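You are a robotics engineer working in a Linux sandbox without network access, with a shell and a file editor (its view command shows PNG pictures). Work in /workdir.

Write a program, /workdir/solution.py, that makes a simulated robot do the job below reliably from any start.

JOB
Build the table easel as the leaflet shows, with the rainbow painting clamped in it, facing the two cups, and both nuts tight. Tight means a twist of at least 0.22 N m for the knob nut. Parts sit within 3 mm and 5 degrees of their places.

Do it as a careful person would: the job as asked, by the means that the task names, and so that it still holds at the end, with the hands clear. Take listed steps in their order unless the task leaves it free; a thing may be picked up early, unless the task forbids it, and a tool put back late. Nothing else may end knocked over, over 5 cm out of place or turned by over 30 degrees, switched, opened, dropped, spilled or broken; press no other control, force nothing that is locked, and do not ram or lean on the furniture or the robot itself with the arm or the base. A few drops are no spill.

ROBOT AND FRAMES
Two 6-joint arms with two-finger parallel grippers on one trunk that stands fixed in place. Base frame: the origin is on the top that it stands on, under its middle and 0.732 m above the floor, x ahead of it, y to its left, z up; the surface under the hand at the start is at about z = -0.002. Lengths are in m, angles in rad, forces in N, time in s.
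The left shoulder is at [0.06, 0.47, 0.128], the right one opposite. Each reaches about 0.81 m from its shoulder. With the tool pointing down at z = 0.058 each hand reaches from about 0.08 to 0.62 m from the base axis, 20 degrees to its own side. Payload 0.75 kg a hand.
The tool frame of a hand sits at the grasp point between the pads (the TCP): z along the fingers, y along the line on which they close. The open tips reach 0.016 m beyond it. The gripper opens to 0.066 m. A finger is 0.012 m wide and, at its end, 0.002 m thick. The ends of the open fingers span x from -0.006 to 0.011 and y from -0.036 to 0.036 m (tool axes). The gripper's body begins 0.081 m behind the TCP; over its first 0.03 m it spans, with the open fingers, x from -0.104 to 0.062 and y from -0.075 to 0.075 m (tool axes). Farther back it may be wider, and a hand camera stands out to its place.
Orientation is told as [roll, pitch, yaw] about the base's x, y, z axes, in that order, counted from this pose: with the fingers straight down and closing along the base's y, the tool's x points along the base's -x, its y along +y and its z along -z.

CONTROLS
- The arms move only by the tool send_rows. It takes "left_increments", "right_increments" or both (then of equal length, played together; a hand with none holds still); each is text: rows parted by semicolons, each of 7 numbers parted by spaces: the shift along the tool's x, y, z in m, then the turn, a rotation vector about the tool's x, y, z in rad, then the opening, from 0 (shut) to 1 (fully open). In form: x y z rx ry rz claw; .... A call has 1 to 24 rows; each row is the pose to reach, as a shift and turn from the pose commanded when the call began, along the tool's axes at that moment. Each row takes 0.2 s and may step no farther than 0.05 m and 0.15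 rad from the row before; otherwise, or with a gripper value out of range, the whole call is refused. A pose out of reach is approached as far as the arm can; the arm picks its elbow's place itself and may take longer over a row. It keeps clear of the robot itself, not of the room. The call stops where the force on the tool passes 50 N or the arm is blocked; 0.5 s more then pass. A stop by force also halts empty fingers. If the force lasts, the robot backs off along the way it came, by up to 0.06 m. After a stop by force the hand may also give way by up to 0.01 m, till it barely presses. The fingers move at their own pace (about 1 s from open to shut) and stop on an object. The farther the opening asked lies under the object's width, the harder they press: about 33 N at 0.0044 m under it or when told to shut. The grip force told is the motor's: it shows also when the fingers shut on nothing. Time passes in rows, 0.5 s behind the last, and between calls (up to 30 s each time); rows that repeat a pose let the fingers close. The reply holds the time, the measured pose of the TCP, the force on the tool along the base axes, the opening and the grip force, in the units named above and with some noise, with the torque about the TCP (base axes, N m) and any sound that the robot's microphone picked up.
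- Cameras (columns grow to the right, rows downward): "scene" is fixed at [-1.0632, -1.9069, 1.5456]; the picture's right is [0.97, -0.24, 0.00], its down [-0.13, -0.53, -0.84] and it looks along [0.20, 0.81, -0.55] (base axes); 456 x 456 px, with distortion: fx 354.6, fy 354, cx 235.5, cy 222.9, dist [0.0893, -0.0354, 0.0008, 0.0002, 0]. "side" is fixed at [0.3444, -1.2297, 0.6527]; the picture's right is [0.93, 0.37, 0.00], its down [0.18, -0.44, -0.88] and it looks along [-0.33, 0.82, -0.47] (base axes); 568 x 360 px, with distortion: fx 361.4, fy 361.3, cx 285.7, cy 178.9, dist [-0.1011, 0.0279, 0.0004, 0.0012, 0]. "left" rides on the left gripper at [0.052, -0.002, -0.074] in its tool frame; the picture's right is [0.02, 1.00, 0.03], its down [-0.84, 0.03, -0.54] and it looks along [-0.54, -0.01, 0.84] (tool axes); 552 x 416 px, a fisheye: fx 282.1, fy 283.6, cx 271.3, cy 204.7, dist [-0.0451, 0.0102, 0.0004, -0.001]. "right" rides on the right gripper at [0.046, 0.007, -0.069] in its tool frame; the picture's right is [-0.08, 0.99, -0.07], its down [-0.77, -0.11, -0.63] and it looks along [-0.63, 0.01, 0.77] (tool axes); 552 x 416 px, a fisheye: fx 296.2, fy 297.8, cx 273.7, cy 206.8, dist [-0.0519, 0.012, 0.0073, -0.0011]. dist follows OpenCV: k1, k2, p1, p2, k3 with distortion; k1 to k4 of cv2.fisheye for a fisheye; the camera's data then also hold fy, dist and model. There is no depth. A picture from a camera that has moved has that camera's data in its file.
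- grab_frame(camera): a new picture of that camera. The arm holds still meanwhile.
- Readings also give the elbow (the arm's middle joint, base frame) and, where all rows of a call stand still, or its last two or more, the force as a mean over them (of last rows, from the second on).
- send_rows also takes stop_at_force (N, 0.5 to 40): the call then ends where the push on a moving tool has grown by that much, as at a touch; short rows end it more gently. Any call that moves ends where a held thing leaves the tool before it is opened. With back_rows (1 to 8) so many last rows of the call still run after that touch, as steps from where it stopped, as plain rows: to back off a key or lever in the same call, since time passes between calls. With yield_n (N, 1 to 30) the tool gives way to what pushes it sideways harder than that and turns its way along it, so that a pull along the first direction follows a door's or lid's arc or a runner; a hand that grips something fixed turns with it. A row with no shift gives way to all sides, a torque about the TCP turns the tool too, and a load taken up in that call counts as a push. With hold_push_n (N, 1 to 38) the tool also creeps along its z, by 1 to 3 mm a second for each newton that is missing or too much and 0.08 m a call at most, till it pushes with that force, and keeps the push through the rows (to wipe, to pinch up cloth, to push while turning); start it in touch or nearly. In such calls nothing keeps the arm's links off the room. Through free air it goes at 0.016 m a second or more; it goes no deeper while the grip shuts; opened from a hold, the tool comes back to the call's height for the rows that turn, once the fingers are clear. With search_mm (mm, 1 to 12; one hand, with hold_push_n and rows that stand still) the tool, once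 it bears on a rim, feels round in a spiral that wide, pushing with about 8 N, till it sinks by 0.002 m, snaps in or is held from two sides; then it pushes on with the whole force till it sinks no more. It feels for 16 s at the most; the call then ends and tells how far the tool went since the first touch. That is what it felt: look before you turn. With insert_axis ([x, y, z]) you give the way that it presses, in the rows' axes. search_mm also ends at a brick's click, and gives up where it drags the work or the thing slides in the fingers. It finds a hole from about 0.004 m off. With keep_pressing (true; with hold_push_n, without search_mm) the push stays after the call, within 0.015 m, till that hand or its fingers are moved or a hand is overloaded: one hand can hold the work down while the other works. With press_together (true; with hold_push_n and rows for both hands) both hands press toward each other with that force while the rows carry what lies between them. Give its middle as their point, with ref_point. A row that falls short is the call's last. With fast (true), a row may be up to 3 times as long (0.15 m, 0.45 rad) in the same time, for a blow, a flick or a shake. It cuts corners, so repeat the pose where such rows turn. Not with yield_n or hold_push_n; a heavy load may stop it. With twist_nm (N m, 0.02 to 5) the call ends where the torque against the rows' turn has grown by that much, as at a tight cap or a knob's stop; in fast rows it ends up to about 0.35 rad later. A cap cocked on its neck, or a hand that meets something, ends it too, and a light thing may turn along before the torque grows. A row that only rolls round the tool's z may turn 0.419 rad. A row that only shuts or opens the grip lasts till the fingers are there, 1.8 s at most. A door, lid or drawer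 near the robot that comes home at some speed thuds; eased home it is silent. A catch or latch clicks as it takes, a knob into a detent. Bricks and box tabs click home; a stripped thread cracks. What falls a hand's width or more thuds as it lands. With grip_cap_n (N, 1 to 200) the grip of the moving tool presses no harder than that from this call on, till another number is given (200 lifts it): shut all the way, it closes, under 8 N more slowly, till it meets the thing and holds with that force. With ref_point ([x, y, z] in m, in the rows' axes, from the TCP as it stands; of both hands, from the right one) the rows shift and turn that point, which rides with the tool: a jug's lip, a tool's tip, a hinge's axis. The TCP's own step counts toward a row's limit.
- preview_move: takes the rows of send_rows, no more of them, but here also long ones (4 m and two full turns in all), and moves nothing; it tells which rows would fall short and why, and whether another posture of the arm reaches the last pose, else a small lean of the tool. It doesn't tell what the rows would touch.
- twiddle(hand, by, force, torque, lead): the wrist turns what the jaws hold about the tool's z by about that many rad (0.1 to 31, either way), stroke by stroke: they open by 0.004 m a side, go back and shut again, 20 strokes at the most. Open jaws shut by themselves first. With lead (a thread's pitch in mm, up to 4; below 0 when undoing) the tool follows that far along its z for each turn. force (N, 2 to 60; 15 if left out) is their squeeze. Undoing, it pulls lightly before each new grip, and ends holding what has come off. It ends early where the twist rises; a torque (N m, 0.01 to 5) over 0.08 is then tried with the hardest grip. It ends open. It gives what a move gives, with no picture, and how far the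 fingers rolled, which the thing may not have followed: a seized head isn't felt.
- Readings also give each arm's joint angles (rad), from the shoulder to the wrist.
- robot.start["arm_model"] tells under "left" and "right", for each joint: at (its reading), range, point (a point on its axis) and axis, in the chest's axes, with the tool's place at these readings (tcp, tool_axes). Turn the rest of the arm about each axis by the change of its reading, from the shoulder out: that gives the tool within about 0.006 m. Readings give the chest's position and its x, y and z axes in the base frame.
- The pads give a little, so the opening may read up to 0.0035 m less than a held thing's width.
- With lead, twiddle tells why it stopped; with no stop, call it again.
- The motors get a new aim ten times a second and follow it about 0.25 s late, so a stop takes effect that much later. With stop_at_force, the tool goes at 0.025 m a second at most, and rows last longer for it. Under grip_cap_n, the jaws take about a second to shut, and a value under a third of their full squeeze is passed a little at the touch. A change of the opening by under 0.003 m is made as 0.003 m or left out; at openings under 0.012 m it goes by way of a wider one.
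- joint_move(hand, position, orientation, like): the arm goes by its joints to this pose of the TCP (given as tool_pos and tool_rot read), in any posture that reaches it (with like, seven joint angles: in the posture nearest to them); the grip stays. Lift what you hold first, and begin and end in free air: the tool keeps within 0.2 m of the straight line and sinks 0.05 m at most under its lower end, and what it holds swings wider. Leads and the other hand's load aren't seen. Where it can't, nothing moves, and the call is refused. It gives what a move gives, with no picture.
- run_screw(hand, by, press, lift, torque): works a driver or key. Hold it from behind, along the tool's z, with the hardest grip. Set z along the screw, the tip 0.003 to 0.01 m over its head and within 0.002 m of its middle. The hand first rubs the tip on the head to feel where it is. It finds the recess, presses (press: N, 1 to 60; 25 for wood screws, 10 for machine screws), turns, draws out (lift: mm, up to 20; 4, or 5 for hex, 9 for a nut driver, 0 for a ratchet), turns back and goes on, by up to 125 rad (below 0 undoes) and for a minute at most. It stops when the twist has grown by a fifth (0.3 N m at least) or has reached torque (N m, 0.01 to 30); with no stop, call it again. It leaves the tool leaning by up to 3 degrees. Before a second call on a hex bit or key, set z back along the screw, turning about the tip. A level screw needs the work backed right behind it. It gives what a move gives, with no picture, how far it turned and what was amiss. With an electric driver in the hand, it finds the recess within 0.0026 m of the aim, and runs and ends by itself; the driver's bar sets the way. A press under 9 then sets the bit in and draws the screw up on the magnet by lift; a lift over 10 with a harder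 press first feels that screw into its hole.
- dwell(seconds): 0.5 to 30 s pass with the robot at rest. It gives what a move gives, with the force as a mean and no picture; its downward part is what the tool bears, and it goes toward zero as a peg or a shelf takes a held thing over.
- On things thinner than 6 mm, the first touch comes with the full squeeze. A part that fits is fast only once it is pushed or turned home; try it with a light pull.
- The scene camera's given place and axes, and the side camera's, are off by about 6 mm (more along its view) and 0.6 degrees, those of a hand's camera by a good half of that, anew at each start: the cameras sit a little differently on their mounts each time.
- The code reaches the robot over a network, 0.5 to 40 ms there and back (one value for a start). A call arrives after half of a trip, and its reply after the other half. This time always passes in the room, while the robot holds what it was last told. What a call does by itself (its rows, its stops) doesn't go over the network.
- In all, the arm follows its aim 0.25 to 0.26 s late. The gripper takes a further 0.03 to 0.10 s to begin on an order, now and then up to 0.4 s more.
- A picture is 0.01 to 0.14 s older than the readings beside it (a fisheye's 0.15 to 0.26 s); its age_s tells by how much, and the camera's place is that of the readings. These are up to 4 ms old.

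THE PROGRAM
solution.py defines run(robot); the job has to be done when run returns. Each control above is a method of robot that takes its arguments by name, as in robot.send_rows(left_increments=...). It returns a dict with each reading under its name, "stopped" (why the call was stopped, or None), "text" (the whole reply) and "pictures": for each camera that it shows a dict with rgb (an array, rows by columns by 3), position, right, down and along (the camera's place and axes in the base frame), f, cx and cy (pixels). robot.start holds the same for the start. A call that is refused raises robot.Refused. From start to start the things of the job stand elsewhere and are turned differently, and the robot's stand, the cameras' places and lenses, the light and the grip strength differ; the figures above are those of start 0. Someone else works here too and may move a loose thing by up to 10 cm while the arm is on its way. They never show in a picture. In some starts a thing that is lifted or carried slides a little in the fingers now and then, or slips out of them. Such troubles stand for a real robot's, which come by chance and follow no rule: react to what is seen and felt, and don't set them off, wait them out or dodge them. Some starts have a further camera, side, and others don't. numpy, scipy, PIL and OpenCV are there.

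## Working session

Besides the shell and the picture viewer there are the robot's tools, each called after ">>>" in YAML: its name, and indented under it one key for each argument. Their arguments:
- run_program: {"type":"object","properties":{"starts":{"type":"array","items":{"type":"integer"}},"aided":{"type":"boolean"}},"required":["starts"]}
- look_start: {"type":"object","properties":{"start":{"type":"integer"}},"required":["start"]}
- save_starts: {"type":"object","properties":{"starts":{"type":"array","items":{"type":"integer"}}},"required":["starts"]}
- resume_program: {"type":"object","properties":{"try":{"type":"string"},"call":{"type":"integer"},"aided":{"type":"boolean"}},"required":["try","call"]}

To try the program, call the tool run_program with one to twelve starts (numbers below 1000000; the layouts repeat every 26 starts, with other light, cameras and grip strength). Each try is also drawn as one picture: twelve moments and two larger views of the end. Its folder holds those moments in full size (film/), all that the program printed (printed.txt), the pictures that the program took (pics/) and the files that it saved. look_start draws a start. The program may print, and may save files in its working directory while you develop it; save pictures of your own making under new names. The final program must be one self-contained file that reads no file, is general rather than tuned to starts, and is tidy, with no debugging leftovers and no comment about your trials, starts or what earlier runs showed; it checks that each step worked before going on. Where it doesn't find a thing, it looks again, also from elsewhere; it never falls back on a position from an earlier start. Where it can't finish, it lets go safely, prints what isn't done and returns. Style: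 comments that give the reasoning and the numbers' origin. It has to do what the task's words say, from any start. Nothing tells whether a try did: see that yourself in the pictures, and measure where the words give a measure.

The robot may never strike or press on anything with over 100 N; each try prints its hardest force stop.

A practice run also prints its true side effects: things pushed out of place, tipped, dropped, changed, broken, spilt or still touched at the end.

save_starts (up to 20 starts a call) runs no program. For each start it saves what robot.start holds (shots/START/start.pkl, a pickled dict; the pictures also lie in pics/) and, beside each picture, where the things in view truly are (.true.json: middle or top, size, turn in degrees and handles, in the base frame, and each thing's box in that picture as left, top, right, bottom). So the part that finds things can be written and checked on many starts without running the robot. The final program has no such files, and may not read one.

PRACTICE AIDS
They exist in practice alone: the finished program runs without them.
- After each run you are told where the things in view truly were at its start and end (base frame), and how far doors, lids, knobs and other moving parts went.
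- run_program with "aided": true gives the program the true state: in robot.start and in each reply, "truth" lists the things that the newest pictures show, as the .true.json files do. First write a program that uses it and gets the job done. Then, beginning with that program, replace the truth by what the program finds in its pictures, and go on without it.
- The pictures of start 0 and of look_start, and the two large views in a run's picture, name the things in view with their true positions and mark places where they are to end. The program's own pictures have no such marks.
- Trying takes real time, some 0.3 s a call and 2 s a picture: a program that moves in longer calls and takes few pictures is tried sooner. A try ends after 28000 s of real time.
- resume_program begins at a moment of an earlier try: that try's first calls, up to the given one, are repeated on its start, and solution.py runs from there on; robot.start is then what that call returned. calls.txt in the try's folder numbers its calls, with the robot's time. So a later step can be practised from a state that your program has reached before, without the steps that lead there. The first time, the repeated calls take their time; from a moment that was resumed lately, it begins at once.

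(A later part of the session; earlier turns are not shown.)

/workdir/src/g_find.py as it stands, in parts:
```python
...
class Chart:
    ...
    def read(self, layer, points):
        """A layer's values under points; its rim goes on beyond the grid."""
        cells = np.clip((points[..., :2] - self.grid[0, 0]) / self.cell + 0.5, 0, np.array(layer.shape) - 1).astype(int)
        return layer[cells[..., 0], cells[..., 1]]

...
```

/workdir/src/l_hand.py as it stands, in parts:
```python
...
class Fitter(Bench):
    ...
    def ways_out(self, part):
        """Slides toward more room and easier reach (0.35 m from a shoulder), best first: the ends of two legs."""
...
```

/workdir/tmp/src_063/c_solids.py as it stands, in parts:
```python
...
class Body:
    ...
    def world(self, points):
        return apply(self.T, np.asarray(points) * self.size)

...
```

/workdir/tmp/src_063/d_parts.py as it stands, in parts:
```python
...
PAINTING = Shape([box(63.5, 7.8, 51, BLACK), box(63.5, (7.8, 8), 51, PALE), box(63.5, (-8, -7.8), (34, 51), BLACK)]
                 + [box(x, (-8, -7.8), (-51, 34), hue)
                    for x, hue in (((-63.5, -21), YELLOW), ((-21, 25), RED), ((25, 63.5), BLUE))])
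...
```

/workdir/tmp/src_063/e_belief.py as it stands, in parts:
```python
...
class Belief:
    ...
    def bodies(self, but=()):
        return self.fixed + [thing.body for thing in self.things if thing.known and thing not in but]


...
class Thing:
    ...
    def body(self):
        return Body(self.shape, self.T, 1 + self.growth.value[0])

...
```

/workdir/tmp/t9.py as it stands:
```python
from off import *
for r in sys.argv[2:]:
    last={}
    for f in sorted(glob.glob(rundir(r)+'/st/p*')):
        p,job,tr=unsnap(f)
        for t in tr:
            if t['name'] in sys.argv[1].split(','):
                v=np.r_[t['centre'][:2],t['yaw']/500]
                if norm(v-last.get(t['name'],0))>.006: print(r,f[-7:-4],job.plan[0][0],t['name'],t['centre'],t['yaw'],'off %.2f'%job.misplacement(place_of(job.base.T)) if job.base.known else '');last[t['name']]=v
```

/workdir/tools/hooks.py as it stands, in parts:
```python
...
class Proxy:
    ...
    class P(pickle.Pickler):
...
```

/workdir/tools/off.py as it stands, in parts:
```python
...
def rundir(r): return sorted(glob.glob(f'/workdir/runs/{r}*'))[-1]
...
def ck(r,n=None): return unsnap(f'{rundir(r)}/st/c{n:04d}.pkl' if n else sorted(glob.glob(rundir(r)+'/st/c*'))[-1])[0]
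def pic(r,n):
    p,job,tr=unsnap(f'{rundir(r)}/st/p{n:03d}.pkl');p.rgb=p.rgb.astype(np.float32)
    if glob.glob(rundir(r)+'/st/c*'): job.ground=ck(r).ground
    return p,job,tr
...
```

View /workdir/tmp/a.png

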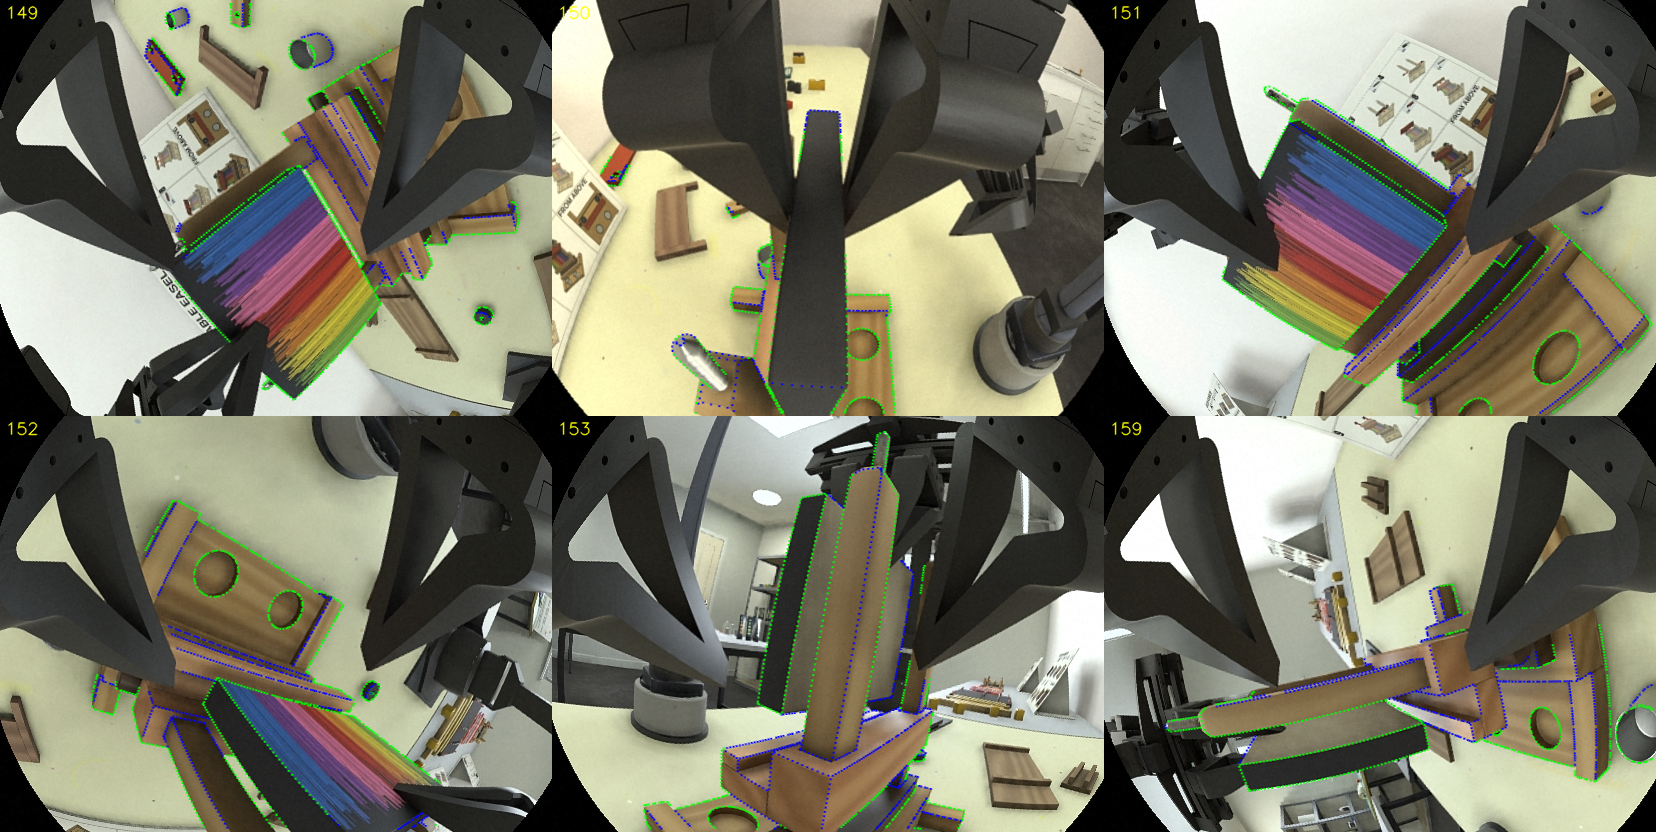

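```bash
cd /workdir; awk '/MARK stand the/{f=1} /MARK fit the uprights/{f=0} f' runs/066_start216/log.txt | grep -v "  fit\|cand\|settle\|glide" | cut -c1-210 | tr -s ' ' | awk '/PIC/{printf "%s ", $(NF-1); next} {print}' | head -50; tools/py tools/off.py 066_start216 46,57,61,63,65,66 "f=1,cols=3"
```

```text
1| 699 MARK stand the painting up real 615 cpu 124 clock 304.8 rss 622
45 46 47 48 1| 707 identified painting True [506.19 274.03 11.43] [ 0.02 1. -0.07] [([0.506, 0.271, 0.009], -76.0, 86)]
1| 718 drag left painting [ -22.59 -73.29 0. -106.14 -213.09 0. ] [-0. -0.17 -0.98]
49 50 51 1| 740 missing upright 0.07 False [ -6.82 -110.72]
52 1| 742 missing upright 0.18 True [0. 0.]
53 1| 744 missing peg 0.35 True [0. 0.]
54 1| 746 missing peg 0.35 True [0. 0.]
1| 746 identified painting True [415.64 80.01 8.62] [-0.02 1. 0.01] [([0.416, 0.078, 0.005], -101.0, 90)]
1| 750 drag left painting [ 1.62 -14.62 0. -1.14 -76.29 0. ] [ 0.09 -0.15 -0.98]
55 56 57 58 59 60 1| 777 identified painting True [424.37 8.39 7.25] [ 0.01 1. -0. ] [([0.423, 0.006, 0.005], -100.0, 90)]
1| 816 stand up right [-1. 0. 0.] [ 0.22 0.56 -0.8 0.44 -0.07 0.02]
61 62 1| 828 stand up left [ 1. -0. -0.] [ 0.19 -0.57 -0.8 0.47 0.08 0.02]
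63 64 1| 843 tip [ 1. 0. -5.] [-0. 1. -3.] [([0.364, 0.017, 0.053], -99.0, 177)]
1| 844 tip [ 0. -0. -3.] [-2. 1. -2.] [([0.363, 0.017, 0.055], -98.0, 177)]
1| 845 tip [ 0. -1. -1.] [-3. 1. -1.] [([0.362, 0.016, 0.057], -97.0, 177)]
1| 846 tip [-1. -5. -1.] [5. 7. 1.] [([0.353, 0.013, 0.046], -91.0, 178)]
65 66 67 68 1| 865 SAID send_rows ['heard: thud'] None
69 70 71 1| 873 missing peg 0.33 False [ 0.27 -16.86]
72 73 74 1| 880 identified painting True [ 404.83 -110.35 14.53] [ 0.09 1. -0.04] [([0.404, -0.111, 0.012], -129.0, 93)]
1| 882 drag right painting [ -1.04 99.92 0. -26.52 110.69 0. ] [ 0.09 0.15 -0.98]
75 76 77 78 79 80 1| 912 identified painting True [382.58 -4.61 14.11] [-0.1 0.99 0.05] [([0.383, -0.007, 0.012], -129.0, 93)]
1| 912 stand up right [-1. 0. 0.] [ 0.56 0.23 -0.8 0.36 -0.08 0.04]
81 82 1| 926 stand up left [ 1. -0. -0.] [ 0.02 -0.6 -0.8 0.45 0.04 0.02]
83 84 1| 939 tip [-4. 2. 0.] [ 3. -0. 2.] [([0.334, 0.038, 0.062], -136.0, 170)]
1| 940 tip [-5. 3. -1.] [ 3. -1. 2.] [([0.335, 0.038, 0.062], -136.0, 171)]
1| 941 tip [-5. 3. -1.] [ 4. -1. 2.] [([0.335, 0.038, 0.062], -136.0, 171)]
1| 942 tip [-4. 0. -1.] [15. 11. -1.] [([0.335, 0.04, 0.045], -136.0, 180)]
85 86 87 88 1| 959 identified painting True [334.56 42.02 47.42] [ 0. 0. -1.] []
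```

View /workdir/tmp/a.png

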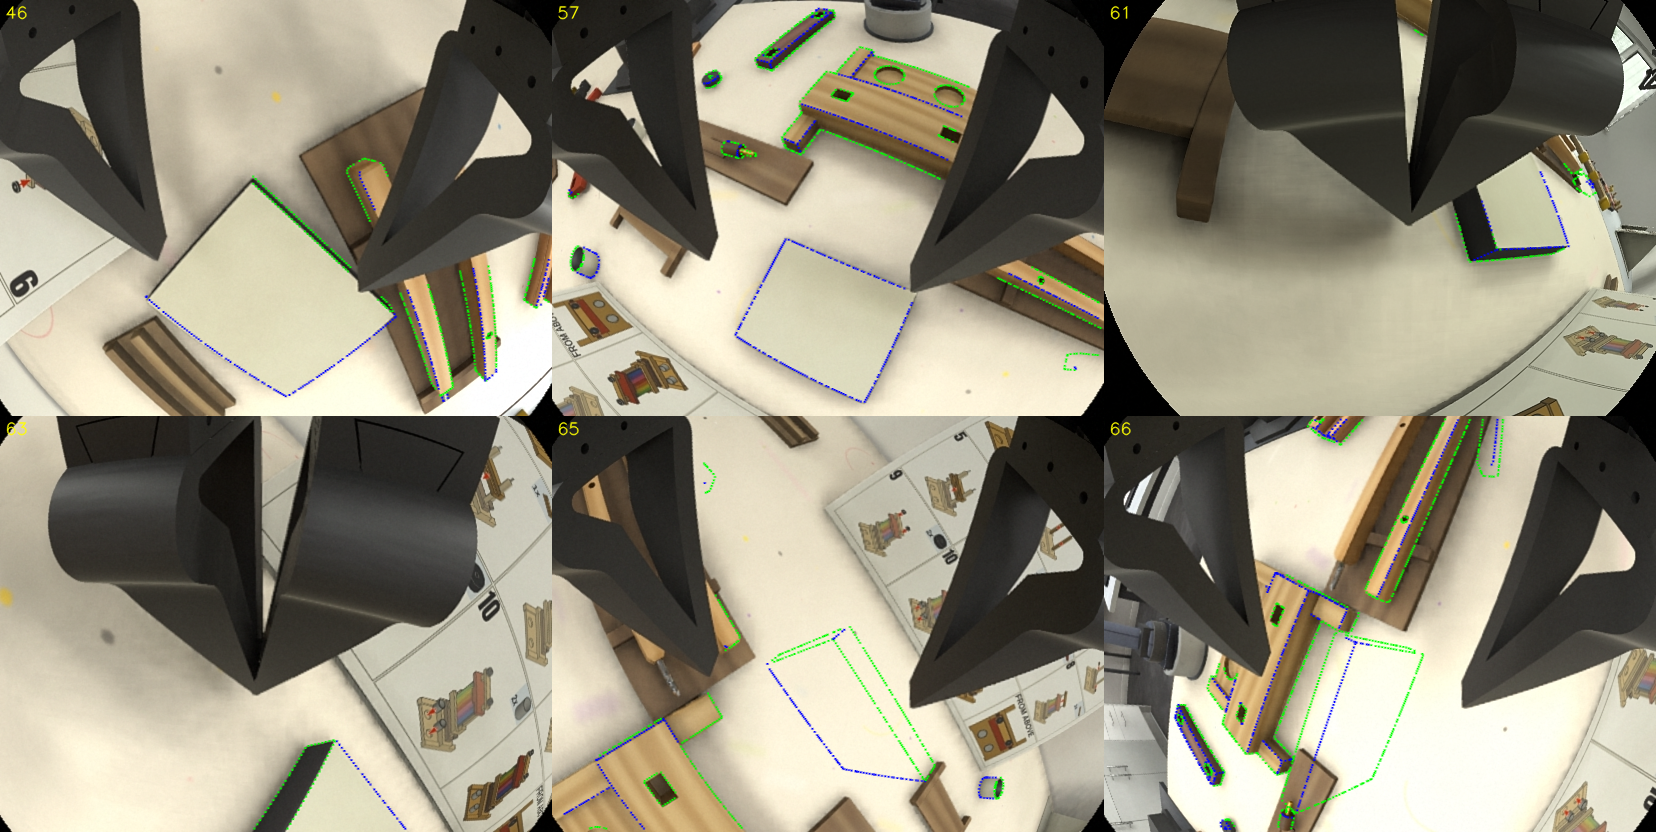

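```bash
cd /workdir
tools/py tmp/t9.py "upright board,slotted block,leaflet,rainbow painting" 065_start218 065_start228 061_start174 | grep -v "fit the painting\|fit the clamp" | cut -c10-120; cat > tmp/t11.py <<'E'
from off import *
ims=[]
for r in sys.argv[1:]:
    L=open(rundir(r)+'/log.txt').read().split('\n');i=[k for k,l in enumerate(L) if ' drag ' in l][0]
    n=[int(x.split()[-2]) for x in L[:i] if ' PIC ' in x][-1]
    c=[int(x.split('|')[1].split()[0]) for x in L[:i] if 'MARK' in x][-1]
    p,job,tr=pic(r,n);job.ground=g=ck(r,c).ground
    part=[p for p in job.parts if p.name=='painting'][0]
    G=np.moveaxis(np.mgrid[0.1:.75:.0015,-.15:.65:.0015],0,-1)
    im=np.full(G.shape[:2]+(3,),255,np.uint8);im[g.chart.read(g.clutter,G)<=0]=(150,150,150)
    px=lambda P:((P[...,:2]-G[0,0])/.0015)[...,::-1].astype(np.int32)
    for b in job.belief.bodies():
        cv2.polylines(im,[cv2.convexHull(px(b.world(b.shape.corners)))],True,(255,0,0) if b.shape is PAINTING else (0,0,0))
    for k,legs in enumerate(list(job.ways_out(part))[:3]):
        cv2.polylines(im,[px(part.body.middle+np.r_[[0*Z],legs])],False,(0,160,0),2 if k==0 else 1)
    legs=np.array(L[i].split('[')[1].split(']')[0].split(),float).reshape(2,3)/1e3
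    cv2.polylines(im,[px(part.body.middle+np.r_[[0*Z],legs])],False,(0,0,255))
    ims.append(im[::-1,::-1])
cv2.imwrite('/workdir/tmp/a.png',np.hstack(ims)[...,::-1])
E
tools/py tmp/t11.py 066_start216 065_start228 061_start174; sed -n '/^class Ground/,$p' src/g_find.py
```

```text
218 001 find the parts rainbow painting [0.462, 0.2, 0.052] -90.0 
218 006 find the parts upright board [0.341, 0.192, 0.004] -80.0 
218 019 find the parts slotted block [0.462, 0.2, 0.006] -90.0 off 4.93
218 036 fit the uprights leaflet [0.622, -0.117, 0.139] -83.0 off 0.82
218 213 fit the cups rainbow painting [0.249, -0.032, 0.136] 79.0 off 0.88
228 001 find the parts rainbow painting [0.432, 0.243, 0.005] -62.0 
228 002 find the parts upright board [0.312, 0.404, 0.005] -97.0 
228 019 find the parts leaflet [0.561, -0.028, 0.13] -90.0 off 4.75
228 019 find the parts slotted block [0.542, 0.302, 0.007] -65.0 off 4.75
228 041 stand the painting up rainbow painting [0.36, 0.153, 0.005] -62.0 off 0.30
228 049 stand the painting up rainbow painting [0.394, 0.09, 0.06] 96.0 off 0.30
228 219 fit the nuts rainbow painting [0.243, 0.001, 0.142] -90.0 off 0.33
228 236 fit the nuts rainbow painting [0.242, 0.008, 0.142] -88.0 off 0.35
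228 240 fit the nuts rainbow painting [0.242, 0.001, 0.142] -89.0 off 0.31
228 269 check the finished easel rainbow painting [0.242, -0.006, 0.142] -90.0 off 0.34
174 001 find the parts rainbow painting [0.444, 0.368, 0.028] -101.0 
174 019 find the parts upright board [0.366, 0.37, 0.006] -104.0 off 6.28
174 019 find the parts leaflet [0.586, 0.061, 0.128] -99.0 off 6.28
174 037 bring the base within reach slotted block [0.546, 0.379, 0.008] -47.0 off 6.25
174 046 stand the painting up rainbow painting [0.456, 0.34, 0.01] -122.0 off 0.37
174 047 stand the painting up slotted block [0.582, 0.355, 0.008] -29.0 off 0.37
174 053 stand the painting up rainbow painting [0.42, 0.171, 0.006] 177.0 off 0.37
174 053 stand the painting up leaflet [0.59, 0.051, 0.128] -99.0 off 0.37
174 053 stand the painting up upright board [0.354, 0.348, 0.006] -107.0 off 0.37
174 054 stand the painting up slotted block [0.592, 0.344, 0.008] -17.0 off 0.37
174 061 stand the painting up rainbow painting [0.347, 0.175, 0.063] 86.0 off 0.37
174 241 fit the nuts rainbow painting [0.245, 0.01, 0.139] -89.0 off 0.42
class Ground:
    """Where the table is bare, leaving the kit's parts aside: not under a board, a stand or a neighbour's things.

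    room holds the distance to the next spot that isn't known to be bare, clutter to one that is known not to be.
    """

    def __init__(self):
        self.chart = Chart([], *BENCH, 5 * MM)
        self.votes = np.zeros(self.chart.grid.shape[:2])
        self.room = self.clutter = self.votes + 1

    def update(self, pictures, bodies):
        self.chart.pictures = pictures
        points = np.dstack([self.chart.grid, 0 * self.votes])
        for picture, pixels, shown, far in self.chart.views(0):
            light, rg, gb = [tone[picture.cell(pixels[shown])] for tone in picture.tones]
            bare = (light > -0.45) & (abs(rg) < 0.13) & (abs(rg + gb) < 0.17)
            open_view = cast(bodies, picture.eye, unit(points[shown] - picture.eye))[4] < 0
            # A board hides some bare table from each side, so one sight of the table outweighs two of a board.
            self.votes[shown] += open_view * np.where(bare, 2.5, -1) / far ** 2
        for body in bodies:
            if body.shape is not LEAFLET and abs(body.world(body.shape.corners)[:, 2].min()) < 2 * MM:
                under = body.distance(points + 2 * MM * Z) < np.where(self.votes == 0, 25 * MM, 4 * MM)
                self.votes[under] = np.maximum(self.votes[under], 1)
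        speck = np.ones((3, 3))
        taken = ndimage.binary_closing(ndimage.binary_opening(self.votes <= 0, speck), speck, 2)
        self.room = ndimage.distance_transform_edt(~taken) * self.chart.cell
        self.clutter = ndimage.distance_transform_edt(~(taken & (self.votes < 0))) * self.chart.cell

    def gaps(self, layer, bodies):
        """One of the two layers with bodies added to it; below zero inside whatever is in the way."""
        points = np.dstack([self.chart.grid, 0 * layer])
        layer = np.min([layer] + [body.distance(points + min(body.middle[2], 15 * MM) * Z) for body in bodies], 0)
        return layer - ndimage.distance_transform_edt(layer <= 0) * self.chart.cell
```

View /workdir/tmp/a.png

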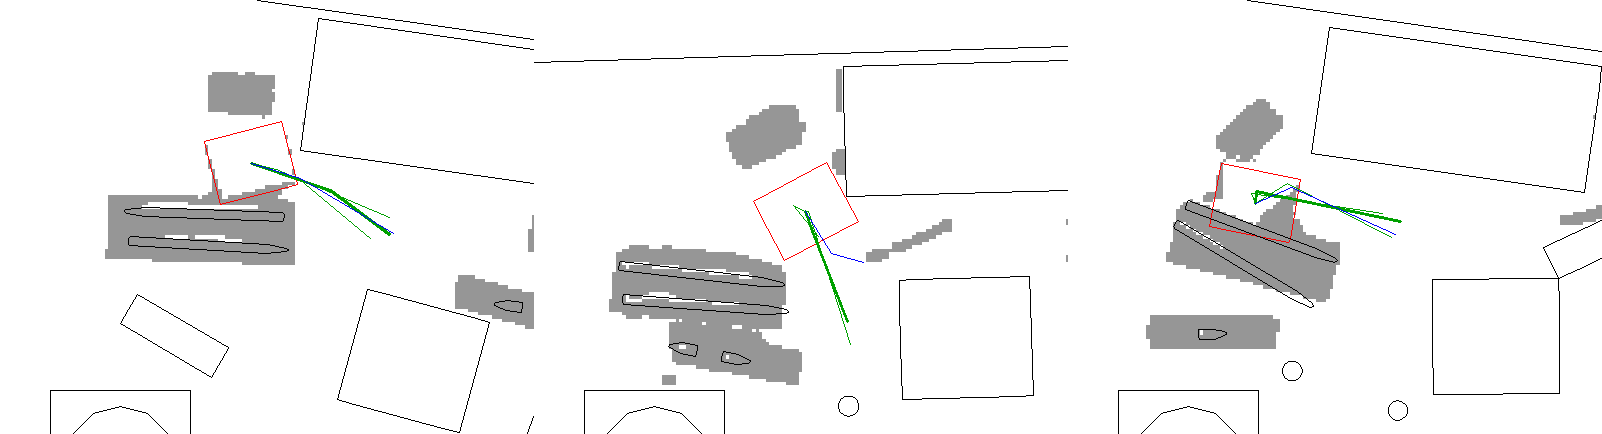

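```bash
cd /workdir && ls && wc -l src/*
```

```text
__pycache__
exp
pics
runs
shots
solution.py
src
src_bak1
src_bak2
src_bak3
start0
tmp
tools
   146 src/a_geom.py
    83 src/b_kin.py
   140 src/c_solids.py
    66 src/d_parts.py
   208 src/e_belief.py
   335 src/f_vision.py
   218 src/g_find.py
   212 src/h_arm.py
   132 src/i_space.py
   344 src/j_plan.py
   208 src/k_look.py
   411 src/l_hand.py
   332 src/m_job.py
  2835 total
```

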